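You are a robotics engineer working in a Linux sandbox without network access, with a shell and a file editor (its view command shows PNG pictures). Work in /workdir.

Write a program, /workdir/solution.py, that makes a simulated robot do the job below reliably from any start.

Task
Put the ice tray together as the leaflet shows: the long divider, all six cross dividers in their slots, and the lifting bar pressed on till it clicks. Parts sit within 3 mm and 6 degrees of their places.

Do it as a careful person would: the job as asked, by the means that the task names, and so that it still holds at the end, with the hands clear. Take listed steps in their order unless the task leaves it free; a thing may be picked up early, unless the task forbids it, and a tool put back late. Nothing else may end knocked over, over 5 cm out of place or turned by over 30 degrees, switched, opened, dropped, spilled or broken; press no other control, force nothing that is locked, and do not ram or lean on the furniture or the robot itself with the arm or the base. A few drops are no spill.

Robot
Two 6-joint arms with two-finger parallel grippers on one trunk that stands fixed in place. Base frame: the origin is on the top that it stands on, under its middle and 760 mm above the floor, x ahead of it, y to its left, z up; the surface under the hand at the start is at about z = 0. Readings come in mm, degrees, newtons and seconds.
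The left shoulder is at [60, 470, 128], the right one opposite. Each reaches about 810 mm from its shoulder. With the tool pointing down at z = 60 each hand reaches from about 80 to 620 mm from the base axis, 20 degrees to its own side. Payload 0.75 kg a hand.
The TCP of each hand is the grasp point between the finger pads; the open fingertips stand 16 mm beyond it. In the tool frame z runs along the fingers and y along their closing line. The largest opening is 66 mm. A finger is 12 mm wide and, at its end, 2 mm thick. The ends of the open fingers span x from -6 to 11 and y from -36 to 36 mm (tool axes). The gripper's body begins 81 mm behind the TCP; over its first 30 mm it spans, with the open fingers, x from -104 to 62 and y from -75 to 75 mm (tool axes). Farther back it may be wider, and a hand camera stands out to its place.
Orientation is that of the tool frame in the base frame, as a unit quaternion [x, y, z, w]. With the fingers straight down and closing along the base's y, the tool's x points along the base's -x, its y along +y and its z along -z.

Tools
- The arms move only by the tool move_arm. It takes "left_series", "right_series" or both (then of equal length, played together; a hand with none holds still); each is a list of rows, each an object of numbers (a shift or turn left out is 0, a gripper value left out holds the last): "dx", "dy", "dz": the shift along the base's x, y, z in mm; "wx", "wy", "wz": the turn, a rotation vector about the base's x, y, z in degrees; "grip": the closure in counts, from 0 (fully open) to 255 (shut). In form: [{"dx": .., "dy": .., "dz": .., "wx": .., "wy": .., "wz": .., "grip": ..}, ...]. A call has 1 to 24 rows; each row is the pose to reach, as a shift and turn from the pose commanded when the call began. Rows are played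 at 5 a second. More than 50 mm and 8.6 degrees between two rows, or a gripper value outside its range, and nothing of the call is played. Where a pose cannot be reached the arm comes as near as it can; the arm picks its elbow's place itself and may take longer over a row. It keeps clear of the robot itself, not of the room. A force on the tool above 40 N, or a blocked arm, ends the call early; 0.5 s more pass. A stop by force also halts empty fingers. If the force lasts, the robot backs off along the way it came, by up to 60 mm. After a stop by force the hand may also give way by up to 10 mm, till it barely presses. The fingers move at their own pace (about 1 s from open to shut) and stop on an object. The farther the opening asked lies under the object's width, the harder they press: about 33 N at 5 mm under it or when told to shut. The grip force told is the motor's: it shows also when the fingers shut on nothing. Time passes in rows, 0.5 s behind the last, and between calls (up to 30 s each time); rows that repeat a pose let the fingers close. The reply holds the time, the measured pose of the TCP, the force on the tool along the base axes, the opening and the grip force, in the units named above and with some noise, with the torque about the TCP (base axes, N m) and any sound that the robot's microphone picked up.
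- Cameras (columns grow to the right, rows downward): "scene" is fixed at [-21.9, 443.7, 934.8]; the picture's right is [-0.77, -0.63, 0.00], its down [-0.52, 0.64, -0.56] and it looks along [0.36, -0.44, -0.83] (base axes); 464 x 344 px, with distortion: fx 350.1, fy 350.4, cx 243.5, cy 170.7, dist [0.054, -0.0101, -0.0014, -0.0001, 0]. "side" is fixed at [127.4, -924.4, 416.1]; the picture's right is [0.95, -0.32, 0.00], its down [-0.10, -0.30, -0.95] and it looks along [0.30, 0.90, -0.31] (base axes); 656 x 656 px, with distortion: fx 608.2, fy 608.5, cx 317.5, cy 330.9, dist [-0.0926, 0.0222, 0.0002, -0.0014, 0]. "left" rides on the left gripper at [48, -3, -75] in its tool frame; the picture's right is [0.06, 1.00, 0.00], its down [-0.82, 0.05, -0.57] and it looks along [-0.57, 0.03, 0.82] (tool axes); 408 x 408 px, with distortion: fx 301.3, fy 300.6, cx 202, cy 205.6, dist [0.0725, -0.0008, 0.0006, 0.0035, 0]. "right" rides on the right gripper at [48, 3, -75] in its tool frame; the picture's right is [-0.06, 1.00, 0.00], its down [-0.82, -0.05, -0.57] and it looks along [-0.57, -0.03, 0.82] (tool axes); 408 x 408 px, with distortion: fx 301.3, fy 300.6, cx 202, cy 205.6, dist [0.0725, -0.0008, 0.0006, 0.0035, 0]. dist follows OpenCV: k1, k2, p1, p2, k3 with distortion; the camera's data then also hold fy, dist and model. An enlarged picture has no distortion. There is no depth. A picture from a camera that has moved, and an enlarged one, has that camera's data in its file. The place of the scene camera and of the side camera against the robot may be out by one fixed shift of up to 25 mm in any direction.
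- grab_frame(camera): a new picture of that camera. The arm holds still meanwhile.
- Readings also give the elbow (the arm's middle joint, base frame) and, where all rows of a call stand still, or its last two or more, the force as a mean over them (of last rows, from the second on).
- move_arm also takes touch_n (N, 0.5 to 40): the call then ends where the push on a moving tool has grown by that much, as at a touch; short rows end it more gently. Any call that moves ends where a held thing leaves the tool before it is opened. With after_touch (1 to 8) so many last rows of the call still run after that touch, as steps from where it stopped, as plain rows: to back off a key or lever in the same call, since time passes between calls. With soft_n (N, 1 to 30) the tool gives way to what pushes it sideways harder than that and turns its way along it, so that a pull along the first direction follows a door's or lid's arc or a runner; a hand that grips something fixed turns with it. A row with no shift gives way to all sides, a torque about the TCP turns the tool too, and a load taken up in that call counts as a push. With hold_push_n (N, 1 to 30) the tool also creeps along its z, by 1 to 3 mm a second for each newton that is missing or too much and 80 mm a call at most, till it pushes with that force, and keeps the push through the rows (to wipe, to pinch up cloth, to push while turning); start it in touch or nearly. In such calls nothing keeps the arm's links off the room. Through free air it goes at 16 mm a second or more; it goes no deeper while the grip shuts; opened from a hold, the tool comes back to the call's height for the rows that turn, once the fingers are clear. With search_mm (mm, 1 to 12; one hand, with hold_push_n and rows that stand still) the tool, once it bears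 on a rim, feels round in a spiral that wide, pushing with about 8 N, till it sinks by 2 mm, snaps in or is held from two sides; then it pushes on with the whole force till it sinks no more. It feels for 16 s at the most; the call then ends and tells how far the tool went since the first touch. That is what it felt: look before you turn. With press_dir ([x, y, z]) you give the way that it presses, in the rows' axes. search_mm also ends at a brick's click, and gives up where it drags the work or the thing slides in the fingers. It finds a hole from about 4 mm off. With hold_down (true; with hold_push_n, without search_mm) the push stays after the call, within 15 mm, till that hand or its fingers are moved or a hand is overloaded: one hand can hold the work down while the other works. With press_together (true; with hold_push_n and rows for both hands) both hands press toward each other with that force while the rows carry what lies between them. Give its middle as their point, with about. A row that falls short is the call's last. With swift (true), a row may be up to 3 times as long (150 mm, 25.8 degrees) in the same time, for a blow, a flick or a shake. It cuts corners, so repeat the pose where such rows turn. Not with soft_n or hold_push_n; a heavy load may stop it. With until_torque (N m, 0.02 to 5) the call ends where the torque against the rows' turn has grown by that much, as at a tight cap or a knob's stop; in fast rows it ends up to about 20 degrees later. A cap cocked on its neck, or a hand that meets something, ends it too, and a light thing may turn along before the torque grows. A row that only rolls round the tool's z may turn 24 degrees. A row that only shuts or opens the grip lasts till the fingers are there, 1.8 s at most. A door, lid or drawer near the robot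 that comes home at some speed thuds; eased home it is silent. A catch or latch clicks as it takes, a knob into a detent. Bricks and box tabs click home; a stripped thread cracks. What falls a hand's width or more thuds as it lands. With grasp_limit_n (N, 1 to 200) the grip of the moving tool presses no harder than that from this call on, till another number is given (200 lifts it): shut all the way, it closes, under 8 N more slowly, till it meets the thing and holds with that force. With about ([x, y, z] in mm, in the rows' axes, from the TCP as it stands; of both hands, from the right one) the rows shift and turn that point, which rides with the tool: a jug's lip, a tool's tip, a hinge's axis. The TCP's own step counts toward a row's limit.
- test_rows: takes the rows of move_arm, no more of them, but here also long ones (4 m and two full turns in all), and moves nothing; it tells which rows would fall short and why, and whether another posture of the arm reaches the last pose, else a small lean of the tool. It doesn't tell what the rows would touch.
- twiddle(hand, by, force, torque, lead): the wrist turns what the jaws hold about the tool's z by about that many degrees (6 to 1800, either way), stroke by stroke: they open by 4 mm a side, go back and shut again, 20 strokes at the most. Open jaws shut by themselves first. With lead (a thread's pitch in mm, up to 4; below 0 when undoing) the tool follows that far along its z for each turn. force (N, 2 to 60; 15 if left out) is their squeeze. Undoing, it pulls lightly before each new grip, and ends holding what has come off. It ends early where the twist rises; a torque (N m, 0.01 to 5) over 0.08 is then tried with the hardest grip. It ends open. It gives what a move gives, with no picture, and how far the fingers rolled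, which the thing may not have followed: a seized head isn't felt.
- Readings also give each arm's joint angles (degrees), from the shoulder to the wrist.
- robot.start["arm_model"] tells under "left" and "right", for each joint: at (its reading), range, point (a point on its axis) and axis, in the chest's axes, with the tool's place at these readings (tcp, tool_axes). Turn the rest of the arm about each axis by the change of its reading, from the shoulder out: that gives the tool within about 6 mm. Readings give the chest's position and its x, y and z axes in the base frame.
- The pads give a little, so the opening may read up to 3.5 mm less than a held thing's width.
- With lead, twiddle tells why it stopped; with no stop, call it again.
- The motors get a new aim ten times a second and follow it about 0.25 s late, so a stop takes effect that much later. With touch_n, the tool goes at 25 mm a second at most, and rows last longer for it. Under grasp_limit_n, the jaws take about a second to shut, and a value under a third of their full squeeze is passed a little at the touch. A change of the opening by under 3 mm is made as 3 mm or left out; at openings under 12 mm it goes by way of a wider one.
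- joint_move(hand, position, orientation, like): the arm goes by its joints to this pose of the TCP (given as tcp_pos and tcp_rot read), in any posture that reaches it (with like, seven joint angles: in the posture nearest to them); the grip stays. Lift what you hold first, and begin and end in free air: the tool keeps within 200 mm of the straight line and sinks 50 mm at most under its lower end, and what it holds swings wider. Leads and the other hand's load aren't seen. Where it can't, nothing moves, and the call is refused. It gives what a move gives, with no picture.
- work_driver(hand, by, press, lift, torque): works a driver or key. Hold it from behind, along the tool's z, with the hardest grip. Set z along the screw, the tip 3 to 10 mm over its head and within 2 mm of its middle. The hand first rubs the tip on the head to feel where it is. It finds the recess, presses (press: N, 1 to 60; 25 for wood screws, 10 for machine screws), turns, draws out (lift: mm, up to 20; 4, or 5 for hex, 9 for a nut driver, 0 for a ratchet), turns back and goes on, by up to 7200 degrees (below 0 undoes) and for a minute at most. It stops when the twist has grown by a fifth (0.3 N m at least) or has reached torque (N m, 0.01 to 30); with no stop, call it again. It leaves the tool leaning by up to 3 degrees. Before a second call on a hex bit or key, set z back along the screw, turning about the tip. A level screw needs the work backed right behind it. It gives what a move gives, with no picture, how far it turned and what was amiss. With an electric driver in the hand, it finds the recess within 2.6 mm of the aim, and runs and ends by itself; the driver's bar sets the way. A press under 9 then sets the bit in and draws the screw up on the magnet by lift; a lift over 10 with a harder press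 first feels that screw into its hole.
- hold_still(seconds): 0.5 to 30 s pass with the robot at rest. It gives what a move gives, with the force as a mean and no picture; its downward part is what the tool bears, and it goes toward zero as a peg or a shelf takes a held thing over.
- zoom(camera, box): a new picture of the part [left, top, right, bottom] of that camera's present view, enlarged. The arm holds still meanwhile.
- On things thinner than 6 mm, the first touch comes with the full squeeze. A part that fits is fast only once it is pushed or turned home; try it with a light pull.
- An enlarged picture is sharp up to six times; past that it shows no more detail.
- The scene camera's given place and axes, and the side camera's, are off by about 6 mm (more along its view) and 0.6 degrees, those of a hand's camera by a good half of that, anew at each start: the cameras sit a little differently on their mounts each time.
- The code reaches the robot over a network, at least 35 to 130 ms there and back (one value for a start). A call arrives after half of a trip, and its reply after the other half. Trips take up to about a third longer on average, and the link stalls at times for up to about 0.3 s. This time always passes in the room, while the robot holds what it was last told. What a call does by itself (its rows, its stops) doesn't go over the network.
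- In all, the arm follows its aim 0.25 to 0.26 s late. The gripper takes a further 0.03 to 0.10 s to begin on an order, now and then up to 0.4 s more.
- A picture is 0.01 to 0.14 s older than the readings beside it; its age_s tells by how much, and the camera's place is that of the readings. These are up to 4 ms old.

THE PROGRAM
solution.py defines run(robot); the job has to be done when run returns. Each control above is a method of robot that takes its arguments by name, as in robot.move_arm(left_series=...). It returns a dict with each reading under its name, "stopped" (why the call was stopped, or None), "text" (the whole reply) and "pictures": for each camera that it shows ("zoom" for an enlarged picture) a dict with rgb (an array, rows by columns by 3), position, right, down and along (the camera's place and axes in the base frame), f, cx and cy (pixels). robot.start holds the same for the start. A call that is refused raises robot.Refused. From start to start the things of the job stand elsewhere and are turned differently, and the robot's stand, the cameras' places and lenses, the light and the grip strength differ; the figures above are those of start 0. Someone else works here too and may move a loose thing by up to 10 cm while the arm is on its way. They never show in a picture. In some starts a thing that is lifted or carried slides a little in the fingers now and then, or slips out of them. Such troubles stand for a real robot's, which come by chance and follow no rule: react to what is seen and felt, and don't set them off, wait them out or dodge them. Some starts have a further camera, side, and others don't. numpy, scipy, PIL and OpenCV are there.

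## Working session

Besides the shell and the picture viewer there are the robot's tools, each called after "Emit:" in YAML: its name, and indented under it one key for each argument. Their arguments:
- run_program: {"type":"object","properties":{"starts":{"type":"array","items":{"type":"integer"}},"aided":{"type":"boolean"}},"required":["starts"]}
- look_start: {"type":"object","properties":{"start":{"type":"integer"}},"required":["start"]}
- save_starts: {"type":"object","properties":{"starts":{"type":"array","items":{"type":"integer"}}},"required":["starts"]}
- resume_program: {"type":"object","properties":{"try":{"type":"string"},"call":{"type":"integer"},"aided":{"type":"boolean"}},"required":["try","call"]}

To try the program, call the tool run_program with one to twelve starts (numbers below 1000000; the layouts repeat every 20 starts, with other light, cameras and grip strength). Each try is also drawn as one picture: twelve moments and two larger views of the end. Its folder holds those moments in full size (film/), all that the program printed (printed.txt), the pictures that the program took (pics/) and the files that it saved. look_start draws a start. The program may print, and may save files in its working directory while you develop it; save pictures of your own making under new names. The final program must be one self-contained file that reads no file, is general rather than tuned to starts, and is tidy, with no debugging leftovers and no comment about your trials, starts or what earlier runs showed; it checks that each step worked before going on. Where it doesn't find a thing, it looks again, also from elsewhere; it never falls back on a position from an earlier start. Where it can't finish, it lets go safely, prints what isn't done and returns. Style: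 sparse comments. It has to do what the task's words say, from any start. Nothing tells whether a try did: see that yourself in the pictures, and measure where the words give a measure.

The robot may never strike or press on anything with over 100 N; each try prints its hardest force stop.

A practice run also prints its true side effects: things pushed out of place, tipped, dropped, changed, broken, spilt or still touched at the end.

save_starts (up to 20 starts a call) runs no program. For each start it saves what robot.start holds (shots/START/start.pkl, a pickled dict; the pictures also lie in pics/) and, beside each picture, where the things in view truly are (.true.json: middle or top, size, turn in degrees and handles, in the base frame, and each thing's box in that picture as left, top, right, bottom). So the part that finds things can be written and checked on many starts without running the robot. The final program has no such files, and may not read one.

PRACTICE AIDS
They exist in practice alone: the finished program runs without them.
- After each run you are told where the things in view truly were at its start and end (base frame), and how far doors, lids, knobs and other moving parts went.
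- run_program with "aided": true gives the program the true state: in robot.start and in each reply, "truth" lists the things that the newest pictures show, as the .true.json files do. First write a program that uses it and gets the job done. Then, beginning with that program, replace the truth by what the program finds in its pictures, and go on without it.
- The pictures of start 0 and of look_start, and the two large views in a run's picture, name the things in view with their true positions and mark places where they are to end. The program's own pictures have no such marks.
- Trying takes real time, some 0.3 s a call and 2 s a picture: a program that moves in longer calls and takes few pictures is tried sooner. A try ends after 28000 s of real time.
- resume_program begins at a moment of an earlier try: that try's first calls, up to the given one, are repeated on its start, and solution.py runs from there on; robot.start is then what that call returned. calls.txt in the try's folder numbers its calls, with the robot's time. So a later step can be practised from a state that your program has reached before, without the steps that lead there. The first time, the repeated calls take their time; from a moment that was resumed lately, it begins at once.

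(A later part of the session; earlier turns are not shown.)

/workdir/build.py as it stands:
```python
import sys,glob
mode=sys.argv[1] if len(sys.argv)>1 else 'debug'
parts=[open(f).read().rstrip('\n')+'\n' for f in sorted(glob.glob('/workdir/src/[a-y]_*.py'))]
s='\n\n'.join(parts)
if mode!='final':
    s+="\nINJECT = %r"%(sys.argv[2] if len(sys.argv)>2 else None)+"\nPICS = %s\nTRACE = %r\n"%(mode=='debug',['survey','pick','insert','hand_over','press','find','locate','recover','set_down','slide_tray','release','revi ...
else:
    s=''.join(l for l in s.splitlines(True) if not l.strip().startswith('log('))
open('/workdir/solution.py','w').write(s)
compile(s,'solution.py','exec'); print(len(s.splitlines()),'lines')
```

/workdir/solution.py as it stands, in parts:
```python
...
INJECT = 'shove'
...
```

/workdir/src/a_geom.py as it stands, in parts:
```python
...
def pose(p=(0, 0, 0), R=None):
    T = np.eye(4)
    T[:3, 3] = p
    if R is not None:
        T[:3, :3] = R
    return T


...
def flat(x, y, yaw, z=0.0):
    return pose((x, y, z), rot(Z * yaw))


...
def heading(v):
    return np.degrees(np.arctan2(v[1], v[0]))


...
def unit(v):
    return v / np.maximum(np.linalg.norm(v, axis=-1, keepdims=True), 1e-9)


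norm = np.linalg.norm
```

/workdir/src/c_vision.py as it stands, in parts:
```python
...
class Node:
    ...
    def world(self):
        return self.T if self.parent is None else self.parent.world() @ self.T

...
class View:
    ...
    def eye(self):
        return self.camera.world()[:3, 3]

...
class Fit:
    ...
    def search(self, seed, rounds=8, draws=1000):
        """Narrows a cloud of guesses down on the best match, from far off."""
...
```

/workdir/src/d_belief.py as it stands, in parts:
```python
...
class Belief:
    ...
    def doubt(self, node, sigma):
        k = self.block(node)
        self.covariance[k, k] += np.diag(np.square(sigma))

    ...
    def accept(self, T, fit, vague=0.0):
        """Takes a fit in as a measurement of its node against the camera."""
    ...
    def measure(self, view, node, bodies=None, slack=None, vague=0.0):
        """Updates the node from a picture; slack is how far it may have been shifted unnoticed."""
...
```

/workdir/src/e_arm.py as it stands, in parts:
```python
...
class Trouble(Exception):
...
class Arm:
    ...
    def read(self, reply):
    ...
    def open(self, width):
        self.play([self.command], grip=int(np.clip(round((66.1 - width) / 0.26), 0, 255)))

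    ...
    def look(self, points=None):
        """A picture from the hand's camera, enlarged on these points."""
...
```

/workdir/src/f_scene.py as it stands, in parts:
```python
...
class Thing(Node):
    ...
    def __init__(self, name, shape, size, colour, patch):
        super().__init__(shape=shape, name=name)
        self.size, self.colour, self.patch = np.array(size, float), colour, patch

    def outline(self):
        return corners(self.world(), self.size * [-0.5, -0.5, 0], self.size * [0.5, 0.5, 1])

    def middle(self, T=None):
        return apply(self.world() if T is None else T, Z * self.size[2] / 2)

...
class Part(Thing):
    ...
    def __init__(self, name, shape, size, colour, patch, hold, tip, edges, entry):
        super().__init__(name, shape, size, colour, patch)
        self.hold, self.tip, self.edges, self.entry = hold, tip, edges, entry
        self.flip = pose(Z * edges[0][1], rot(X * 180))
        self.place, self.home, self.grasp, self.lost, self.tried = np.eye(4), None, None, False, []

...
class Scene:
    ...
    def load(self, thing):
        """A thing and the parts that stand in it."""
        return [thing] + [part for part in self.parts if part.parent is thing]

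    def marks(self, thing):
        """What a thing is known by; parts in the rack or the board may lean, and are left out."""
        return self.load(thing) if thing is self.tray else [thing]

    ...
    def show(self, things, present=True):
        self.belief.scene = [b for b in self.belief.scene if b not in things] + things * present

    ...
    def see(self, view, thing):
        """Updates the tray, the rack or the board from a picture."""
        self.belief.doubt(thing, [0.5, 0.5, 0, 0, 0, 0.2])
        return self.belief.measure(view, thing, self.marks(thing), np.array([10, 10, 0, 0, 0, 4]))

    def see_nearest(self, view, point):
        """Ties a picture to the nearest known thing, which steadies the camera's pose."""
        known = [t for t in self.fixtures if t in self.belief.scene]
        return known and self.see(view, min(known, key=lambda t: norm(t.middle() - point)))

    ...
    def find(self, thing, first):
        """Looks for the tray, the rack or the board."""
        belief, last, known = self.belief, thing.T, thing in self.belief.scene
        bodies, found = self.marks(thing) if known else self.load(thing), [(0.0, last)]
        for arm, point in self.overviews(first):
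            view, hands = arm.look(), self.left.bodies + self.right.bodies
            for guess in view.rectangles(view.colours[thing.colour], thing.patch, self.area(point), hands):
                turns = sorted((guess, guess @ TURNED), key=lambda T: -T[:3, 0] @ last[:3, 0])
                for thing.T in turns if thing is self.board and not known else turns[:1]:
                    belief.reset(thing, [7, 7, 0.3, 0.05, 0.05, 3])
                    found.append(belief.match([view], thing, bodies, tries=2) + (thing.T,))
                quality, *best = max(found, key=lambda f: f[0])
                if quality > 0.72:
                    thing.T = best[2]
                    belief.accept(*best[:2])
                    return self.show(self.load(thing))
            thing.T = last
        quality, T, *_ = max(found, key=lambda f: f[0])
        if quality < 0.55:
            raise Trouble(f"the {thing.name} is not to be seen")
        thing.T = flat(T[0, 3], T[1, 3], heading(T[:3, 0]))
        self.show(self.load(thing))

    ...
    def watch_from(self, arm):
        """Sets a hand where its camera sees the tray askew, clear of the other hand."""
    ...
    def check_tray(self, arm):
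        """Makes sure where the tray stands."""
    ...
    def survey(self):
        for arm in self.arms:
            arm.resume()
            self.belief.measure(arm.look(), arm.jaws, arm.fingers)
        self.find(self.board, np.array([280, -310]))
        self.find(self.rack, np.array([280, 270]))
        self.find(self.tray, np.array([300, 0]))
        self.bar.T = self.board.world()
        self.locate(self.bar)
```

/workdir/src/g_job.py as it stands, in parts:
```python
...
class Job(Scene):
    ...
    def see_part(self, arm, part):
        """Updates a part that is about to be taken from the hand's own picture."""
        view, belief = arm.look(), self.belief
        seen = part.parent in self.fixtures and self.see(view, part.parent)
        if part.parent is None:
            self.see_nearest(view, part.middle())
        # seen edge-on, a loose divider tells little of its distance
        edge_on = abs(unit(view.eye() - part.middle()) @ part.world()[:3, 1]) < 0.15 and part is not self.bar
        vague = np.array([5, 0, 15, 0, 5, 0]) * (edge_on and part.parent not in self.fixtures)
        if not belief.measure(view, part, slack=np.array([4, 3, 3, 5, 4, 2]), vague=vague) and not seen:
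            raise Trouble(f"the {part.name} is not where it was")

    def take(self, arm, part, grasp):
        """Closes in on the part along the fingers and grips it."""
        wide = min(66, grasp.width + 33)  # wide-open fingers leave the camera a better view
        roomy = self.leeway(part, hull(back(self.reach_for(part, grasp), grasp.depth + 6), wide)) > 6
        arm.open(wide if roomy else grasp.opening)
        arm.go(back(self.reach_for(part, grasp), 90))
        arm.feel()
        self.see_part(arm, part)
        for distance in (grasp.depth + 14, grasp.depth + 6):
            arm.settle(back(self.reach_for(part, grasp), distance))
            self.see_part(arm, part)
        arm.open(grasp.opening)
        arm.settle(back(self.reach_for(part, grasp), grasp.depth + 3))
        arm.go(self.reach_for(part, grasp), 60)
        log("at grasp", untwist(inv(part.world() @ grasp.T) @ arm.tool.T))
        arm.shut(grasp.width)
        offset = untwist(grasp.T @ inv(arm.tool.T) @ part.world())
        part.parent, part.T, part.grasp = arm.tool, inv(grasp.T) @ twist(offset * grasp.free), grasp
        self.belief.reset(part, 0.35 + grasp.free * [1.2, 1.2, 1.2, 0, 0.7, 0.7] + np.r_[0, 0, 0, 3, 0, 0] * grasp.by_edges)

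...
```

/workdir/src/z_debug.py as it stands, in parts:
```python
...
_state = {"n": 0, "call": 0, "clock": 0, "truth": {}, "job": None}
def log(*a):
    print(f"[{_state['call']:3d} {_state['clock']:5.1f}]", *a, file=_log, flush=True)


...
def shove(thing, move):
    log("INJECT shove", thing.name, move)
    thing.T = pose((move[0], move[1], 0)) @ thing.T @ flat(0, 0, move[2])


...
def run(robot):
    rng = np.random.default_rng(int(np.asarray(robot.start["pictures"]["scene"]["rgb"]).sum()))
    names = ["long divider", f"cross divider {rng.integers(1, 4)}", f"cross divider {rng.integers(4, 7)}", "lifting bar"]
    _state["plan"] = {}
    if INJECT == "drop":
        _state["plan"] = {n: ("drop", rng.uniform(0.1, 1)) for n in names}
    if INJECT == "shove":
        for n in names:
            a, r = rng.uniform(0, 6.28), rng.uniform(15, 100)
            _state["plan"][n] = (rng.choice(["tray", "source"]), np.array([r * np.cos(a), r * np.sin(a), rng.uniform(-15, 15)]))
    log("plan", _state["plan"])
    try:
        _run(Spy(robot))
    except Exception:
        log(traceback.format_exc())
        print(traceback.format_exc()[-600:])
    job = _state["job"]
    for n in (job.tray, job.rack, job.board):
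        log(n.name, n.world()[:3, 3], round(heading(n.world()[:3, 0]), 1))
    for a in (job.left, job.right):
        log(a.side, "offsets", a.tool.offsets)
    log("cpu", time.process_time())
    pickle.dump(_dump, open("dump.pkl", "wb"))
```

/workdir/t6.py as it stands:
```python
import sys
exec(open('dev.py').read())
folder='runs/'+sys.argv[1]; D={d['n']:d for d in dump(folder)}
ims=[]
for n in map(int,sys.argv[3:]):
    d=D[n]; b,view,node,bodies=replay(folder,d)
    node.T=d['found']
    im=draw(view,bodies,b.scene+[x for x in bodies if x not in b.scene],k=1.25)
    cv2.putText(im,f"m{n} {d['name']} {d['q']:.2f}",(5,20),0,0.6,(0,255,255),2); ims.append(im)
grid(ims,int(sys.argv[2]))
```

```bash
cd /workdir; awk '/INJECT shove/{f=1} f{print} /> release long/{exit}' runs/030_start69/log.txt | cut -c1-190 | head -90; grep 'INJECT\|TROUBLE' runs/030_start69/log.txt runs/030_start73/log.txt
```

```text
[ 98 165.5] INJECT shove tray [54.4 44.6 -6.2]
[ 98 165.5] > insert long divider
[107 178.4] m056 L tray     q=0.12 d=[-1.4  2.   2.8  0.5 -0.3  0.6] s=[1.4 1.3 1.2 0.2 0.2 0.3] t=0.8
[107 178.4] m057 L tray     Wq=0.46 d=[30.5 17.   1.2 -0.2  0.2  6.2] s=[1.4 1.3 1.2 0.2 0.2 0.3] t=1.5
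[107 178.4] m058 R tray     q=0.47 d=[-4.9 13.8  3.   0.6 -0.5  0.9] s=[3.1 3.2 3.2 0.4 0.4 0.6] t=0.8
[107 178.4] m059 R tray     Wq=0.81 d=[-1.2 12.8  3.6 -1.1  0.7  6.7] s=[3.1 3.2 3.2 0.4 0.4 0.6] t=0.4
[107 178.4] m060 L long div q=0.88 d=[-1.   4.3  0.7 -0.9 -0.1 -0.6] s=[3.2 2.7 3.  0.3 1.7 0.6] t=0.2
[107 178.4] m061 R long div q=0.88 d=[-0.9  0.2 -1.3  0.6  0.4 -0. ] s=[1.3 0.2 1.2 0.2 0.3 0.2] t=0.1
[107 178.4] error [  0.1 -12.2  49.8   1.2  -0.8  -6.8] [-0.9  0.3 -2.7 -0.8 -0.2  0.1]
[108 178.4] m062 L long div q=0.86 d=[ 0.5  0.3 -1.5 -0.7 -0.3 -0.2] s=[0.3 0.6 0.5 0.2 0.2 0.2] t=0.4
[112 185.1] m063 L tray     q=0.40 d=[ 0.7 -1.2  0.3  0.7  0.3 -0. ] s=[0.8 0.8 0.8 0.2 0.2 0.3] t=0.9
[112 185.1] m064 L tray     Wq=0.49 d=[18.8 -3.1  0.6 -0.3 -0.2 -0.5] s=[0.8 0.8 0.8 0.2 0.2 0.3] t=1.5
[112 185.1] m065 R tray     q=0.87 d=[ 0.5  0.9 -0.  -0.1  0.1 -0. ] s=[1.  1.  0.8 0.2 0.2 0.3] t=0.3
[112 185.1] m066 L long div q=0.84 d=[ 0.4 -0.5 -0.5 -0.9  0.1 -0.2] s=[1.7 0.7 2.7 0.2 1.6 0.2] t=0.6
[112 185.1] m067 R long div q=0.90 d=[-0.4  0.1  1.1  0.5  0.1  0.1] s=[0.6 0.2 0.8 0.2 0.2 0.1] t=0.1
[112 185.1] error [-0.6 -0.4 39.1  0.1  0.3  0.1] [-1.   0.3 -2.3 -0.6  0.1  0.2]
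[116 195.0] m068 L tray     q=0.48 d=[ 1.6  0.2 -3.2 -1.1  0.2 -0.1] s=[0.7 0.7 0.6 0.1 0.2 0.3] t=0.8
[116 195.0] m069 L tray     Wq=0.52 d=[ 8.4 -3.5 -1.1 -0.1 -0.2 -0.6] s=[0.7 0.7 0.6 0.1 0.2 0.3] t=1.3
[116 195.0] m070 R tray     q=0.88 d=[ 0.1 -0.1  0.3 -0.3  0.1  0.2] s=[0.8 0.8 0.6 0.1 0.1 0.3] t=0.3
[116 195.0] m071 L long div q=0.76 d=[-0.7 -0.8  1.1 -1.2  0.7 -0.5] s=[1.7 0.6 2.7 0.2 1.6 0.2] t=0.7
[116 195.0] m072 R long div q=0.87 d=[-0.   0.2 -1.   0.6  0.1 -0.2] s=[0.5 0.2 0.7 0.1 0.2 0.1] t=0.4
[116 195.0] error [-3.4 -2.4 27.4 -0.7  1.9 -0.5] [-1.4  0.4 -2.1 -0.5  1.1 -0.1]
[116 195.0] TROUBLE the long divider caught on its way in
[116 195.0] > withdraw
[119 208.5] > recover long divider 
[120 208.5] m073 L tray     q=0.53 d=[-0.5 -1.  -2.1 -1.   0.1 -0.1] s=[0.7 0.7 0.5 0.1 0.2 0.3] t=0.9
[120 208.5] m074 L tray     Wq=0.73 d=[66.7 -1.6 -2.6  0.4 -0.  -0.3] s=[0.7 0.7 0.5 0.1 0.2 0.3] t=1.5
[120 208.5] > insert long divider
[125 215.1] m075 L tray     q=0.85 d=[-0.7  3.  -0.3  0.3 -0.2 -0.1] s=[1.4 1.2 1.2 0.2 0.2 0.3] t=0.6
[125 215.1] m076 R tray     q=0.87 d=[ 3.   3.5  0.2  0.  -0.1  0.3] s=[1.8 1.8 1.7 0.3 0.3 0.4] t=0.5
[125 215.1] m077 L long div q=0.84 d=[-0.7  0.5  2.3 -0.8  0.2 -0.1] s=[1.7 0.6 2.7 0.2 1.6 0.2] t=0.5
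[125 215.1] m078 R long div q=0.89 d=[ 0.8 -0.1 -2.2  0.4  0.2  0.3] s=[0.6 0.2 0.6 0.1 0.2 0.1] t=0.1
[125 215.1] error [-1.5 -3.7 54.9 -0.4  0.7  0.1] [-0.8  0.3  0.1 -0.4  1.6  0.1]
[126 215.1] m079 L long div q=0.84 d=[-0.2  0.1 -0.6 -0.4 -0.2 -0.1] s=[0.3 0.4 0.3 0.2 0.1 0.1] t=0.3
[132 221.5] m080 L tray     q=0.86 d=[ 0.8  0.5 -0.3 -0.8 -0.5 -0.3] s=[0.6 0.7 0.4 0.1 0.1 0.3] t=0.8
[132 221.5] m081 R tray     q=0.88 d=[-0.3 -0.3  0.3 -0.5 -0.   0.2] s=[0.7 0.7 0.5 0.1 0.1 0.3] t=0.3
[132 221.5] m082 L long div q=0.86 d=[-0.4 -0.7  0.6 -0.2  0.1 -0. ] s=[1.7 0.4 2.7 0.2 1.6 0.2] t=0.7
[132 221.5] m083 R long div q=0.92 d=[-0.1 -0.  -1.   0.1  0.   0.2] s=[0.4 0.2 0.5 0.1 0.2 0.1] t=0.1
[132 221.5] error [-0.2 -0.1 36.9  0.3  0.1  0.2] [-0.9  0.3 -0.  -0.4  1.8  0.2]
[136 229.9] m084 L tray     q=0.87 d=[-0.1 -1.2 -0.7 -0.9 -0.1  0.3] s=[0.6 0.6 0.3 0.1 0.1 0.2] t=1.0
[136 229.9] m085 R tray     q=0.88 d=[ 0.2  0.7  0.4 -0.6  0.1 -0.1] s=[0.7 0.7 0.5 0.1 0.1 0.2] t=0.4
[136 229.9] m086 L long div q=0.83 d=[-0.7 -0.3 -0.5 -0.1 -0.2 -0.1] s=[1.7 0.4 2.6 0.2 1.6 0.2] t=0.6
[136 229.9] m087 R long div q=0.91 d=[-0.   0.1 -1.3  0.  -0.   0. ] s=[0.4 0.2 0.4 0.1 0.2 0.1] t=0.2
[136 229.9] error [-0.5 -0.2 17.1  0.3 -0.1 -0. ] [-1.2  0.3 -0.8 -0.3  1.8  0.1]
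[139 233.6] m088 L tray     q=0.90 d=[-0.2 -1.6 -0.8 -0.6 -0.1  0.2] s=[0.6 0.6 0.3 0.1 0.1 0.2] t=0.4
[139 233.6] m089 R tray     q=0.88 d=[ 0.2  0.4 -0.1 -0.1 -0.  -0.2] s=[0.7 0.7 0.5 0.1 0.1 0.2] t=0.3
[139 233.6] m090 L long div q=0.88 d=[-0.4 -0.8  0.7 -0.1 -0.   0.1] s=[1.7 0.4 2.6 0.2 1.6 0.2] t=0.2
[139 233.6] m091 R long div q=0.95 d=[ 0.  -0.1 -0.5 -0.2  0.1  0.2] s=[0.4 0.2 0.4 0.1 0.2 0.1] t=0.1
[139 233.6] error [-0.   0.1 -1.2  0.1  0.1  0.1] [-1.1  0.2 -0.6 -0.4  1.8  0.2]
[139 233.6] > release long divider
runs/030_start69/log.txt:[ 31  54.3] TROUBLE the tray is not where it was
runs/030_start69/log.txt:[ 98 165.5] INJECT shove tray [54.4 44.6 -6.2]
runs/030_start69/log.txt:[116 195.0] TROUBLE the long divider caught on its way in
runs/030_start69/log.txt:[200 316.1] INJECT shove tray [-38.   80.8  13.7]
runs/030_start69/log.txt:[208 327.6] TROUBLE the tray is not where it was
runs/030_start69/log.txt:[352 540.6] INJECT shove rack [-26.9   2.1 -14.4]
runs/030_start69/log.txt:[437 680.7] INJECT shove tray [-64.2  53.2  -7.6]
runs/030_start69/log.txt:[442 687.8] TROUBLE the tray is not where it was
runs/030_start73/log.txt:[ 45  68.8] INJECT shove board [-10.1  16.8 -10.2]
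runs/030_start73/log.txt:[167 230.6] INJECT shove rack [ -4.6 -91.5   6.8]
runs/030_start73/log.txt:[170 237.4] TROUBLE the cross divider 3 is not where it was
runs/030_start73/log.txt:[317 450.5] INJECT shove tray [-21.2 -16.5 -11.6]
runs/030_start73/log.txt:[403 594.2] INJECT shove tray [-13.3  -9.2  -4.3]
```

```bash
cd /workdir; sed -n '1,60p' runs/030_start69/log.txt | cut -c1-170 | grep -v 'F lifting'; python3 - <<'E'
import glob,re,collections,numpy as np
Q=collections.defaultdict(list)
for f in sorted(glob.glob('/workdir/runs/0[23][0-9]_start*/log.txt')):
    r=int(f.split('/')[-2][:3])
    if r<21: continue
    L=open(f).read().split('\n')
    if any('INJECT shove' in l for l in L): continue
    for i,l in enumerate(L):
        if '] error' in l:
            call=l[:12]; j=i-1; rows=[]
            while L[j][:12]==call and ' m' in L[j][11:15]: rows.append(L[j]); j-=1
            rows=[x for x in rows[::-1] if ' tray ' in x and 'Wq' not in x]
            if len(rows)==2:
                q=[float(re.search(r'q=(-?[\d.]+)',x).group(1)) for x in rows]
                Q['w'].append((q[0],f.split('/')[-2],call)); Q['o'].append((q[1],f.split('/')[-2],call))
for k,v in Q.items():
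    q=np.array([x[0] for x in v]); print(k,len(q),np.percentile(q,[0,.1,1,5,25,50])); print(sorted(v)[:12])
E
```

```text
[  0   0.0] plan {'long divider': (np.str_('tray'), array([54.4, 44.6, -6.2])), 'cross divider 2': (np.str_('tray'), array([-38. ,  80.8,  13.7])), 'cross divider 6': (np
[  0   0.0] > survey
[  2   0.8] m001 L jaws     q=0.97 d=[-2.1  0.8 -0.5 -0.  -0.2 -0.1] s=[3.  3.  3.  0.3 0.4 0.3] t=0.2
[  4   1.9] m002 R jaws     q=0.99 d=[-0.6 -5.  -3.3  0.5 -0.3  0.1] s=[3.  3.  3.  0.3 0.4 0.4] t=0.1
[  4   1.9] > find board 
[  7   6.1] m003 R board    q=0.92 d=[ 2.3 -2.6  1.9  0.1  1.9  0. ] s=[25.6 24.8  9.3  2.7  2.7  4.5] t=0.3
[  7   6.1] m004 R board    q=0.56 d=[ -2.3 -57.3   2.   -0.   -1.6  -0.1] s=[25.6 24.8  9.3  2.7  2.7  4.5] t=0.2
[  7   6.1] > find rack 
[ 10  10.3] m005 L rack     q=0.88 d=[-1.5 -0.9  1.1 -0.7 -0.4  1.2] s=[26.3 24.7 10.2  2.6  2.8  4.5] t=0.6
[ 10  10.3] > find tray 
[ 13  15.4] m006 R tray     q=0.94 d=[-1.9  2.2 -3.7 -0.5 -0.6 -2.2] s=[ 9.4 11.1  4.3  0.4  0.8  3.6] t=0.3
[ 13  15.4] > locate lifting bar
[ 16  19.9] m007 R board    q=0.89 d=[-1.3  3.8 -0.8 -0.1 -0.3 -0.1] s=[4.2 3.3 2.4 0.4 0.5 0.6] t=0.2
[ 18  25.1] m008 R board    q=0.87 d=[ 6.7 -3.5  1.3 -1.2 -0.2  0.3] s=[5.  3.5 2.2 0.6 0.4 0.4] t=0.5
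[ 21  32.4] m009 R board    q=0.85 d=[-1.9  0.3 -0.8  0.   0.8 -0.1] s=[3.4 3.1 2.  0.5 0.5 0.5] t=0.4
[ 21  32.4] inspect [0.11, 0.57, 0.15, 0.87, 0.29, 0.12, 0.72, 0.7, 0.12] (array([ 293.7, -322.7,   19.9]), array([ 9. ,  0.9, -4.2]))
[ 23  40.0] m019 L tray     q=0.87 d=[ 2.4 10.7 -0.9  1.2  0.7 -1.1] s=[6.5 9.7 3.7 0.9 0.9 1.9] t=0.4
[ 23  40.0] > slide_tray 
[ 31  54.3] m020 R tray     q=0.09 d=[ 4.9  6.8 -1.9  0.3 -0.2 -0.8] s=[3.5 3.8 3.6 0.3 0.5 0.6] t=1.0
[ 31  54.3] m021 R tray     Wq=0.16 d=[ 1.   5.9 -2.2  0.4 -0.4 -7.1] s=[3.5 3.8 3.6 0.3 0.5 0.6] t=1.4
[ 31  54.3] m022 L tray     q=0.24 d=[-3.5 18.3  2.3  0.7 -1.   1. ] s=[2.6 3.6 3.5 0.4 0.6 0.5] t=0.7
[ 31  54.3] m023 L tray     Wq=0.52 d=[-9.8 22.6  2.4 -0.  -0.3 -6.9] s=[2.6 3.6 3.5 0.4 0.6 0.5] t=1.0
[ 31  54.3] TROUBLE the tray is not where it was
[ 31  54.3] > withdraw
[ 35  66.3] > survey
[ 36  66.3] m024 L jaws     q=0.88 d=[ 0.1 -0.1 -0.1  0.1 -0.1 -0.2] s=[0.2 0.2 0.2 0.1 0.1 0.1] t=0.2
[ 37  66.3] m025 R jaws     q=0.96 d=[-0.1  0.1 -0.1  0.4 -0.   0.2] s=[0.2 0.2 0.2 0.1 0.1 0.1] t=0.2
[ 37  66.3] > find board 
[ 40  70.9] m026 R board    q=0.98 d=[-0.4  0.3  1.5  0.3  0.5  0.3] s=[8.2 8.1 2.6 0.5 0.5 3.1] t=0.3
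[ 40  70.9] > find rack 
[ 43  75.4] m027 L rack     q=0.83 d=[ 2.7 -3.4  0.7  0.   0.7  2. ] s=[9.2 8.9 3.8 0.6 0.8 3.1] t=0.5
[ 43  75.4] > find tray 
[ 46  80.3] m028 R tray     q=0.94 d=[-0.2 -4.5  1.3 -0.2  0.1  0.3] s=[7.9 8.6 3.  0.4 0.5 3.1] t=0.4
[ 46  80.3] > locate lifting bar
[ 49  85.0] m029 R board    q=0.89 d=[ 0.1  1.4 -2.1 -0.1 -0.7 -0.2] s=[3.9 3.3 2.2 0.4 0.5 0.6] t=0.3
[ 51  90.3] m030 R board    q=0.87 d=[ 5.8 -2.3  1.4 -0.9  0.1  0.2] s=[3.3 3.3 2.  0.5 0.4 0.4] t=0.6
[ 54  97.9] m031 R board    q=0.85 d=[-2.3  1.2 -0.5  0.3  1.1  0.1] s=[3.3 3.  2.  0.5 0.5 0.5] t=0.6
[ 54  97.9] inspect [0.04, 0.65, 0.16, 0.87, 0.29, 0.12, 0.71, 0.79, 0.12] (array([ 293.5, -323.9,   20. ]), array([ 9.1,  0.8, -4.1]))
[ 56 108.4] m041 L tray     q=0.87 d=[-3.6  2.9 -1.   0.5  0.3 -0.2] s=[4.6 6.3 3.7 0.5 0.5 0.9] t=0.9
[ 56 108.4] > slide_tray 
[ 65 123.2] m042 L tray     q=0.84 d=[ 0.9  1.   2.6  0.  -0.4  0.2] s=[0.7 0.7 0.6 0.1 0.1 0.2] t=0.9
[ 65 123.2] m043 R tray     q=0.95 d=[-0.7 -5.   2.3 -0.3 -0.3  0.2] s=[2.9 3.6 2.8 0.3 0.5 0.6] t=0.4
w 1486 [0.28   0.35   0.53   0.7    0.8125 0.86  ]
[(0.28, '024_start44', '[287 588.6] '), (0.35, '026_start55', '[365 671.6] '), (0.35, '028_start67', '[240 393.9] '), (0.36, '023_start47', '[122 189.6] '), (0.36, '026_start55', '[510 1016.2]'), (0.36, '026_start55', '[513 1024.4]'), (0.43, '024_start44', '[291 595.4] '), (0.44, '026_start55', '[768 1531.8]'), (0.48, '028_start68', '[282 486.6] '), (0.49, '026_start55', '[506 1003.9]'), (0.5, '026_start55', '[765 1526.8]'), (0.51, '024_start54', '[669 1156.6]')]
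o 1486 [0.14    0.20485 0.4485  0.58    0.75    0.8    ]
[(0.14, '026_start54', '[671 1093.7]'), (0.2, '026_start54', '[677 1112.8]'), (0.21, '026_start54', '[674 1105.1]'), (0.29, '026_start54', '[668 1082.4]'), (0.3, '024_start54', '[663 1140.3]'), (0.31, '024_start54', '[669 1156.6]'), (0.35, '024_start54', '[660 1129.5]'), (0.36, '024_start54', '[666 1148.3]'), (0.39, '026_start54', '[664 1074.5]'), (0.4, '022_start46', '[372 583.1] '), (0.4, '022_start46', '[375 590.4] '), (0.41, '026_start55', '[658 1314.7]')]
```

```bash
cd /workdir; python3 t6.py 030_start69 3 6 19 20 22 28 41; sed -n '22,34p' runs/030_start69/calls.txt | cut -c1-260
```

```text
22 40.0 s move_arm
23 40.1 s zoom
24 44.8 s move_arm
25 46.1 s move_arm
26 48.9 s move_arm
27 50.9 s move_arm
28 52.3 s move_arm
29 54.3 s move_arm
30 54.4 s zoom
31 54.5 s zoom
32 59.5 s move_arm
33 62.2 s move_arm
34 65.1 s move_arm
```

View /tmp/m.png

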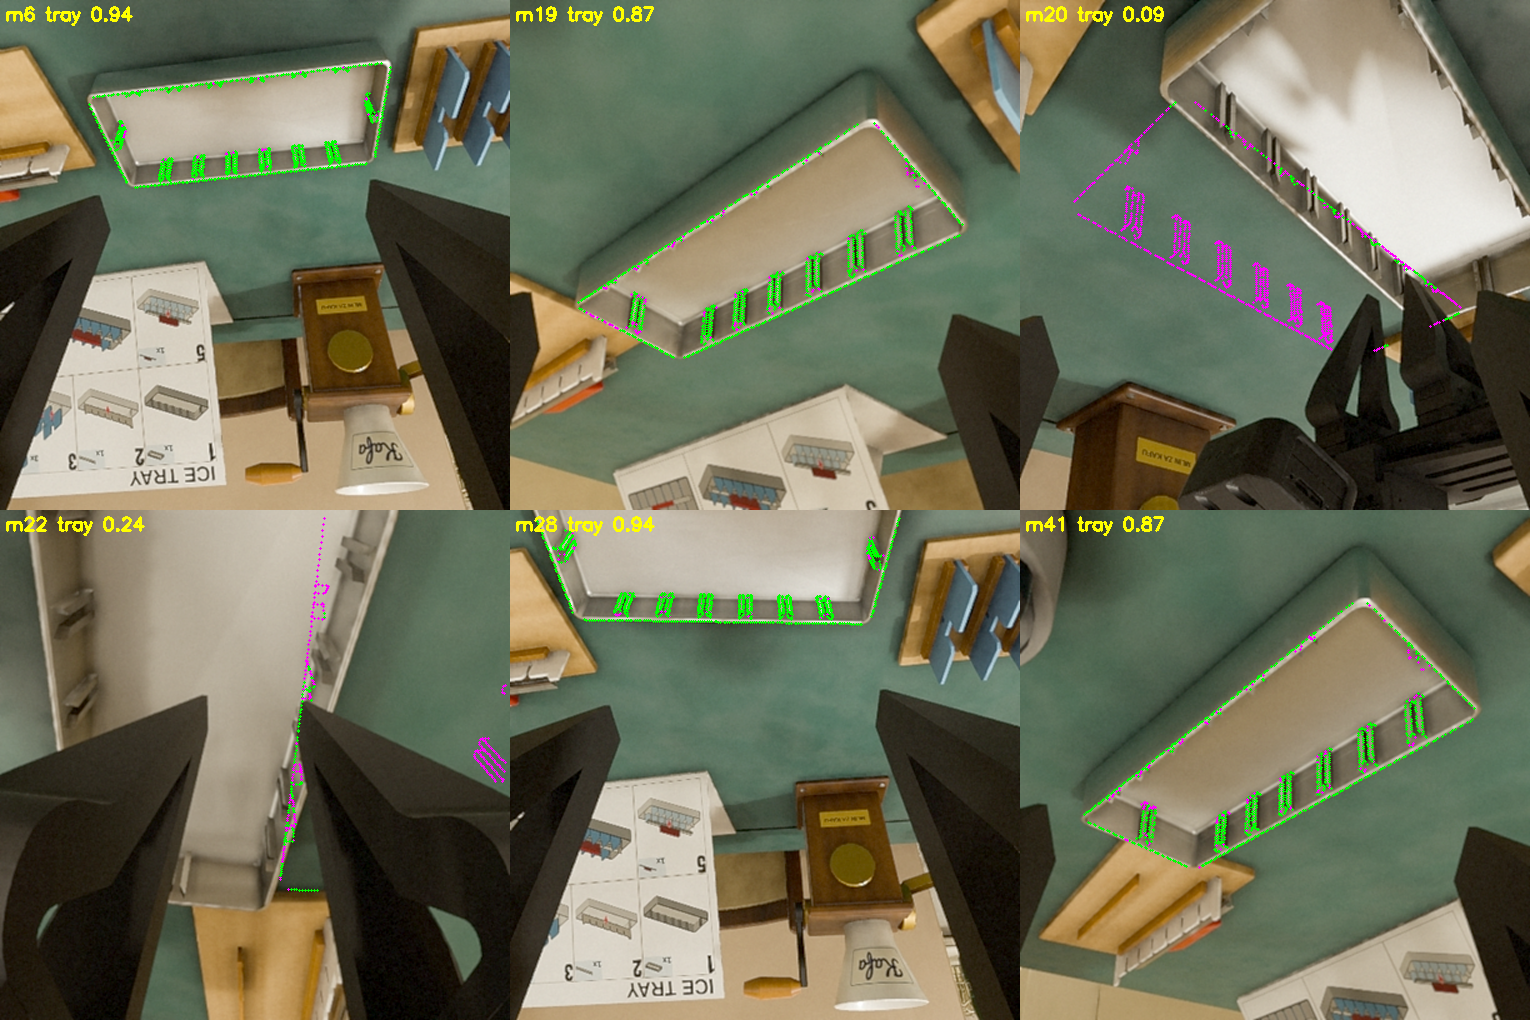

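```bash
cd /workdir; python3 - <<'E'
p='src/f_scene.py'; s=open(p).read()
s=s.replace("self.size, self.colour, self.patch = np.array(size, float), colour, patch","self.size, self.colour, self.patch, self.lost = np.array(size, float), colour, patch, False")
s=s.replace("self.place, self.home, self.grasp, self.lost, self.tried = np.eye(4), None, None, False, []","self.place, self.home, self.grasp, self.tried = np.eye(4), None, None, []")
s=s.replace('''        self.belief.doubt(thing, [0.5, 0.5, 0, 0, 0, 0.2])
        return self.belief.measure(view, thing, self.marks(thing), np.array([10, 10, 0, 0, 0, 4]))
''','''        before = thing.outline()
        self.belief.doubt(thing, [0.5, 0.5, 0, 0, 0, 0.2])
        seen = self.belief.measure(view, thing, self.marks(thing), np.array([10, 10, 0, 0, 0, 4]))
        # after a long shift, its row of slots may have been matched one off
        thing.lost |= norm(thing.outline() - before, axis=1).max() > 15
        return seen and not thing.lost
''')
s=s.replace('''                    thing.T = best[2]
                    belief.accept(*best[:2])''','''                    thing.T, thing.lost = best[2], False
                    belief.accept(*best[:2])''')
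s=s.replace("        thing.T = flat(T[0, 3], T[1, 3], heading(T[:3, 0]))\n        self.show(self.load(thing))","        thing.T, thing.lost = flat(T[0, 3], T[1, 3], heading(T[:3, 0])), False\n        self.show(self.load(thing))")
open(p,'w').write(s)
p='src/g_job.py'; s=open(p).read()
old=s[s.index('        view, belief = arm.look(), self.belief\n        seen = part.parent'):s.index('    def take(self')]
new='''        view, stand = arm.look(), part.parent if part.parent in self.fixtures else None
        seen = stand and self.see(view, stand)
        if stand and stand.lost:
            raise Trouble(f"the {stand.name} is not where it was")
        if part.parent is None:
            self.see_nearest(view, part.middle())
        # seen edge-on, a loose divider tells little of its distance
        edge_on = abs(unit(view.eye() - part.middle()) @ part.world()[:3, 1]) < 0.15 and part is not self.bar
        vague = np.array([5, 0, 15, 0, 5, 0]) * (edge_on and not stand)
        if not self.belief.measure(view, part, slack=np.array([4, 3, 3, 5, 4, 2]), vague=vague) and not seen:
            raise Trouble(f"the {part.name} is not where it was")

'''
s=s.replace(old,new)
s=s.replace('''        for arm in self.arms:
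            self.watch_from(arm)
        fitted =''','''        for arm in self.arms:
            self.check_tray(arm)
        fitted =''')
open(p,'w').write(s)
p='src/z_debug.py'; s=open(p).read()
s=s.replace('''    log("plan", _state["plan"])''','''    if INJECT == "alias":
        for n in names:
            where = rng.choice(["tray", "source"])
            _state["plan"][n] = (where, np.array([rng.choice([-2, -1, 1, 2]) * 36 + rng.normal(0, 4), rng.uniform(-40, 40), rng.uniform(-8, 8)]))
    log("plan", _state["plan"])''')
s=s.replace('''    thing.T = pose((move[0], move[1], 0)) @ thing.T @ flat(0, 0, move[2])''','''    thing.T = thing.T @ flat(*move) if INJECT == "alias" else pose((move[0], move[1], 0)) @ thing.T @ flat(0, 0, move[2])''')
open(p,'w').write(s)
E
python3 build.py nopics alias
```

```text
1950 lines
```

Emit:
run_program:
  starts: [69,74,75,76]

```text
start 69: the program ran to its end; ended at 793 s after 489 calls; force stops 0; side effects: none; picture: runs/031_start69/film.png
truly, at the start (base frame, mm): ice tray middle [258.0, -20.0, 18.0], turned -90.0 degrees; long divider middle [276.0, -311.0, 31.0], turned -86.0 degrees; cross divider middle [258.0, 345.0, 34.0], turned 1.0 degrees; cross divider middle [259.0, 307.0, 34.0], turned 1.0 degrees; cross divider middle [259.0, 269.0, 34.0], turned 1.0 degrees; cross divider middle [260.0, 231.0, 34.0], turned 1.0 degrees; cross divider middle [260.0, 193.0, 34.0], turned 1.0 degrees; cross divider middle [261.0, 155.0, 34.0], turned 1.0 degrees; lifting bar middle [316.0, -328.0, 13.0], turned 94.0 degrees; nutcracker lever middle [617.0, 412.0, 200.0], turned to 100.0 degrees (shut 0.0, open 100.0); nutcracker middle [477.0, 412.0, 29.0], turned -90.0 degrees; crisper box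 middle [493.0, 573.0, 86.0], turned -90.0 degrees; divider rack middle [259.0, 250.0, 11.0], turned -89.0 degrees; coffee mill crank middle [600.0, -14.0, 237.0], turned to 0.0 degrees (shut 0.0, open 360.0); drying board middle [246.0, -313.0, 11.0], turned -86.0 degrees; ice tray leaflet middle [599.0, -308.0, 133.0], turned -86.0 degrees
truly, at the end (base frame, mm): ice tray middle [249.0, -17.0, 18.0], turned -89.0 degrees; long divider middle [248.0, -18.0, 25.0], turned 91.0 degrees; cross divider middle [247.0, 68.0, 28.0], turned -179.0 degrees; cross divider middle [247.0, 33.0, 28.0], turned -179.0 degrees; cross divider middle [248.0, -1.0, 28.0], turned -179.0 degrees; cross divider middle [249.0, -35.0, 28.0], turned -179.0 degrees; cross divider middle [250.0, -69.0, 28.0], turned 1.0 degrees; cross divider middle [250.0, -103.0, 28.0], turned 1.0 degrees; lifting bar middle [248.0, -18.0, 50.0], turned -89.0 degrees; drying board middle [244.0, -313.0, 11.0], turned -86.0 degrees; divider rack middle [259.0, 250.0, 11.0], turned -89.0 degrees
truly, parts that move: nutcracker lever turns from 0 (shut) to 100 (open) degrees: 100 at the start, 100 to 100 on the way, 100 at the end; coffee mill crank turns from 0 (shut) to 360 (open) degrees: 0 at the start, 0 to 0 on the way, 0 at the end
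Trying again: the board is not where it was.
Trying again: the tray is not where it was.
Trying again: the tray is not where it was.
Trying again: the lifting bar is not where it was.
The ice tray is assembled.

start 74: the program ran to its end; ended at 809 s after 504 calls; force stops 0; side effects: none; picture: runs/031_start74/film.png
truly, at the start (base frame, mm): ice tray middle [334.0, 9.0, 18.0], turned 157.0 degrees; long divider middle [338.0, -310.0, 31.0], turned -90.0 degrees; cross divider middle [298.0, 339.0, 34.0], turned 2.0 degrees; cross divider middle [300.0, 301.0, 34.0], turned 2.0 degrees; cross divider middle [302.0, 263.0, 34.0], turned 2.0 degrees; cross divider middle [303.0, 225.0, 34.0], turned 2.0 degrees; cross divider middle [305.0, 187.0, 34.0], turned 2.0 degrees; cross divider middle [306.0, 149.0, 34.0], turned 2.0 degrees; lifting bar middle [263.0, -359.0, 28.0], turned 102.0 degrees; divider rack middle [302.0, 244.0, 11.0], turned -88.0 degrees; coffee mill crank middle [650.0, -14.0, 237.0], turned to 0.0 degrees (shut 0.0, open 360.0); drying board middle [308.0, -310.0, 11.0], turned -90.0 degrees; nutcracker lever middle [667.0, 412.0, 200.0], turned to 100.0 degrees (shut 0.0, open 100.0); nutcracker middle [527.0, 412.0, 29.0], turned -90.0 degrees; crisper box middle [475.0, 556.0, 86.0], turned -90.0 degrees; ice tray leaflet middle [630.0, -336.0, 133.0], turned -83.0 degrees
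truly, at the end (base frame, mm): ice tray middle [340.0, 10.0, 18.0], turned 157.0 degrees; long divider middle [340.0, 10.0, 25.0], turned -23.0 degrees; cross divider middle [262.0, 43.0, 28.0], turned 67.0 degrees; cross divider middle [293.0, 29.0, 28.0], turned 67.0 degrees; cross divider middle [325.0, 16.0, 28.0], turned -113.0 degrees; cross divider middle [356.0, 3.0, 28.0], turned -113.0 degrees; cross divider middle [388.0, -10.0, 28.0], turned -113.0 degrees; cross divider middle [419.0, -23.0, 28.0], turned -113.0 degrees; lifting bar middle [340.0, 10.0, 50.0], turned 157.0 degrees; divider rack middle [302.0, 244.0, 11.0], turned -88.0 degrees; drying board middle [308.0, -310.0, 11.0], turned -90.0 degrees; ice tray leaflet middle [630.0, -336.0, 133.0], turned -83.0 degrees; coffee mill crank middle [650.0, -14.0, 237.0], turned to 0.0 degrees (shut 0.0, open 360.0); nutcracker middle [527.0, 412.0, 29.0], turned -90.0 degrees; crisper box middle [475.0, 556.0, 86.0], turned -90.0 degrees; nutcracker lever middle [667.0, 412.0, 200.0], turned to 100.0 degrees (shut 0.0, open 100.0)
truly, parts that move: coffee mill crank turns from 0 (shut) to 360 (open) degrees: 0 at the start, 0 to 0 on the way, 0 at the end; nutcracker lever turns from 0 (shut) to 100 (open) degrees: 100 at the start, 100 to 100 on the way, 100 at the end
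Trying again: the long divider is not where it was.
Trying again: the tray is not where it was.
Trying again: the tray is not where it was.
Trying again: the lifting bar sits badly in the hand.
The ice tray is assembled.

start 75: the program ran to its end; ended at 784 s after 486 calls; force stops 0; side effects: none; picture: runs/031_start75/film.png
truly, at the start (base frame, mm): ice tray middle [333.0, -2.0, 18.0], turned -25.0 degrees; long divider middle [335.0, -315.0, 31.0], turned -91.0 degrees; cross divider middle [306.0, 339.0, 34.0], turned 3.0 degrees; cross divider middle [309.0, 302.0, 34.0], turned 3.0 degrees; cross divider middle [311.0, 264.0, 34.0], turned 3.0 degrees; cross divider middle [313.0, 226.0, 34.0], turned 3.0 degrees; cross divider middle [315.0, 188.0, 34.0], turned 3.0 degrees; cross divider middle [317.0, 150.0, 34.0], turned 3.0 degrees; lifting bar middle [275.0, -314.0, 34.0], turned -91.0 degrees; divider rack middle [312.0, 245.0, 11.0], turned -87.0 degrees; coffee mill crank middle [650.0, -14.0, 237.0], turned to 0.0 degrees (shut 0.0, open 360.0); drying board middle [305.0, -314.0, 11.0], turned -91.0 degrees; nutcracker lever middle [667.0, 412.0, 200.0], turned to 100.0 degrees (shut 0.0, open 100.0); nutcracker middle [527.0, 412.0, 29.0], turned -90.0 degrees; crisper box middle [475.0, 556.0, 86.0], turned -90.0 degrees; ice tray leaflet middle [621.0, -333.0, 133.0], turned -79.0 degrees
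truly, at the end (base frame, mm): ice tray middle [346.0, -1.0, 18.0], turned -24.0 degrees; long divider middle [347.0, -1.0, 25.0], turned -24.0 degrees; cross divider middle [269.0, 34.0, 28.0], turned 66.0 degrees; cross divider middle [300.0, 20.0, 28.0], turned 66.0 degrees; cross divider middle [331.0, 6.0, 28.0], turned -114.0 degrees; cross divider middle [362.0, -8.0, 28.0], turned -114.0 degrees; cross divider middle [393.0, -22.0, 28.0], turned -114.0 degrees; cross divider middle [424.0, -36.0, 28.0], turned -114.0 degrees; lifting bar middle [347.0, -1.0, 50.0], turned -24.0 degrees; divider rack middle [312.0, 247.0, 11.0], turned -87.0 degrees; drying board middle [306.0, -314.0, 11.0], turned -91.0 degrees; ice tray leaflet middle [621.0, -333.0, 133.0], turned -79.0 degrees; coffee mill crank middle [650.0, -14.0, 237.0], turned to 0.0 degrees (shut 0.0, open 360.0); nutcracker middle [527.0, 412.0, 29.0], turned -90.0 degrees; crisper box middle [475.0, 556.0, 86.0], turned -90.0 degrees; nutcracker lever middle [667.0, 412.0, 200.0], turned to 100.0 degrees (shut 0.0, open 100.0)
truly, parts that move: coffee mill crank turns from 0 (shut) to 360 (open) degrees: 0 at the start, 0 to 0 on the way, 0 at the end; nutcracker lever turns from 0 (shut) to 100 (open) degrees: 100 at the start, 100 to 100 on the way, 100 at the end
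Trying again: the long divider is not where it was.
Trying again: the tray is not where it was.
Trying again: the tray is not where it was.
Trying again: the lifting bar is not where it was.
The ice tray is assembled.

start 76: the program ran to its end; ended at 782 s after 509 calls; force stops 0; side effects: none; picture: runs/031_start76/film.png
truly, at the start (base frame, mm): ice tray middle [337.0, -15.0, 18.0], turned 173.0 degrees; long divider middle [329.0, -288.0, 31.0], turned -94.0 degrees; cross divider middle [309.0, 352.0, 34.0], turned 2.0 degrees; cross divider middle [311.0, 314.0, 34.0], turned 2.0 degrees; cross divider middle [312.0, 276.0, 34.0], turned 2.0 degrees; cross divider middle [314.0, 238.0, 34.0], turned 2.0 degrees; cross divider middle [315.0, 200.0, 34.0], turned 2.0 degrees; cross divider middle [317.0, 162.0, 34.0], turned 2.0 degrees; lifting bar middle [300.0, -300.0, 16.0], turned -94.0 degrees; coffee mill crank middle [650.0, -14.0, 237.0], turned to 0.0 degrees (shut 0.0, open 360.0); divider rack middle [313.0, 257.0, 11.0], turned -88.0 degrees; drying board middle [299.0, -286.0, 11.0], turned -94.0 degrees; ice tray leaflet middle [623.0, -322.0, 133.0], turned -87.0 degrees; nutcracker lever middle [667.0, 412.0, 200.0], turned to 100.0 degrees (shut 0.0, open 100.0)
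truly, at the end (base frame, mm): ice tray middle [339.0, -19.0, 18.0], turned 172.0 degrees; long divider middle [340.0, -19.0, 25.0], turned -8.0 degrees; cross divider middle [256.0, -8.0, 28.0], turned 82.0 degrees; cross divider middle [289.0, -12.0, 28.0], turned 82.0 degrees; cross divider middle [323.0, -17.0, 28.0], turned -98.0 degrees; cross divider middle [357.0, -21.0, 28.0], turned -98.0 degrees; cross divider middle [390.0, -26.0, 28.0], turned -98.0 degrees; cross divider middle [424.0, -31.0, 28.0], turned -98.0 degrees; lifting bar middle [340.0, -18.0, 50.0], turned -8.0 degrees; divider rack middle [313.0, 256.0, 11.0], turned -88.0 degrees; drying board middle [299.0, -286.0, 11.0], turned -94.0 degrees
truly, parts that move: coffee mill crank turns from 0 (shut) to 360 (open) degrees: 0 at the start, 0 to 0 on the way, 0 at the end; nutcracker lever turns from 0 (shut) to 100 (open) degrees: 100 at the start, 100 to 100 on the way, 100 at the end
Trying again: the board is not where it was.
Trying again: the tray is not where it was.
Trying again: the cross divider 1 is not where it was.
Trying again: the tray is not where it was.
The ice tray is assembled.
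```

```bash
cd /workdir; for s in 69 74 75 76; do echo == $s; grep 'INJECT\|TROUBLE\|FORCE\|STOPPED\|> set_down\|> hand_over' runs/031_start$s/log.txt | cut -c1-140; done; python3 build.py nopics top
```

```text
== 69
[ 45  73.4] INJECT shove board [-35.4  -7.5  -2.9]
[ 52  84.5] TROUBLE the board is not where it was
[202 304.4] INJECT shove tray [-73.7 -15.9   1.5]
[208 314.1] TROUBLE the tray is not where it was
[289 442.7] INJECT shove tray [36.2 12.   2.8]
[294 450.6] TROUBLE the tray is not where it was
[375 585.5] INJECT shove lifting bar [-75.3  16.4   3.3]
[381 604.0] TROUBLE the lifting bar is not where it was
[409 657.2] > hand_over lifting bar
[449 725.3] FORCE left [-0.5  2.5 17.6] [251.3 -35.9  65.8]
[450 726.3] FORCE left [-0.8  2.4 20. ] [251.7 -36.8  65.5]
[451 727.3] FORCE left [-1.2  3.9 23.1] [251.9 -37.3  65.4]
[452 728.3] FORCE left [-3.2  7.5 24.2] [252.1 -38.5  65.4]
[453 729.2] FORCE left [-2.4  4.2 29.1] [252.9 -39.4  63.5]
== 74
[ 46  76.9] INJECT shove board [-73.5 -26.3   1.9]
[ 51  85.1] TROUBLE the long divider is not where it was
[164 255.1] INJECT shove tray [-80.7  15.9   5. ]
[169 265.0] TROUBLE the tray is not where it was
[294 444.5] INJECT shove tray [-62.   -5.9  -2.6]
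[299 450.9] TROUBLE the tray is not where it was
[388 609.0] INJECT shove lifting bar [-37.6  -0.2  -3. ]
[410 639.2] TROUBLE the lifting bar sits badly in the hand
[412 645.1] > set_down lifting bar
[466 738.8] FORCE right [ 0.9  2.7 18.8] [258.   26.   67.2]
[467 739.8] FORCE right [ 0.  -0.3 20.9] [258.5  26.9  66.9]
[468 740.8] FORCE right [-0.8 -1.1 24.2] [258.7  27.3  65.8]
== 75
[ 45  72.3] INJECT shove board [-72.4  18.2  -0.9]
[ 48  77.9] TROUBLE the long divider is not where it was
[208 310.9] INJECT shove tray [-38.3   9.2  -5.7]
[215 324.9] TROUBLE the tray is not where it was
[261 393.8] INJECT shove tray [-73.2  27.2   5.1]
[266 401.4] TROUBLE the tray is not where it was
[386 600.3] INJECT shove lifting bar [-72.7 -11.1  -0.6]
[389 615.2] TROUBLE the lifting bar is not where it was
[447 715.2] FORCE right [ 0.2 -1.  18.5] [241.5  31.7  63.8]
[448 716.2] FORCE right [ 0.  -3.  22.2] [241.5  32.   63.7]
[449 717.1] FORCE right [-1.3 -3.7 20.1] [241.8  33.   62.5]
== 76
[ 44  68.0] INJECT shove board [-40.4 -36.5  -5.7]
[ 47  72.9] TROUBLE the board is not where it was
[119 182.0] INJECT shove tray [-36.6 -38.4   6.6]
[126 192.8] TROUBLE the tray is not where it was
[312 444.9] INJECT shove rack [-74.1  33.6   7.2]
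[315 452.6] TROUBLE the cross divider 1 is not where it was
[402 598.7] > hand_over lifting bar
[425 632.8] INJECT shove tray [-36.9 -28.2  -3.7]
[430 638.6] TROUBLE the tray is not where it was
[469 716.2] FORCE left [-1.7  3.5 17.8] [267.3   1.9  57.6]
[470 717.2] FORCE left [-1.8  2.2 22. ] [267.5   0.8  57.2]
[471 718.2] FORCE left [-2.9  4.3 26.8] [267.7   0.   57.2]
[472 719.1] FORCE left [-1.7  3.7 27.9] [268.8  -1.6  56.2]
1950 lines
```

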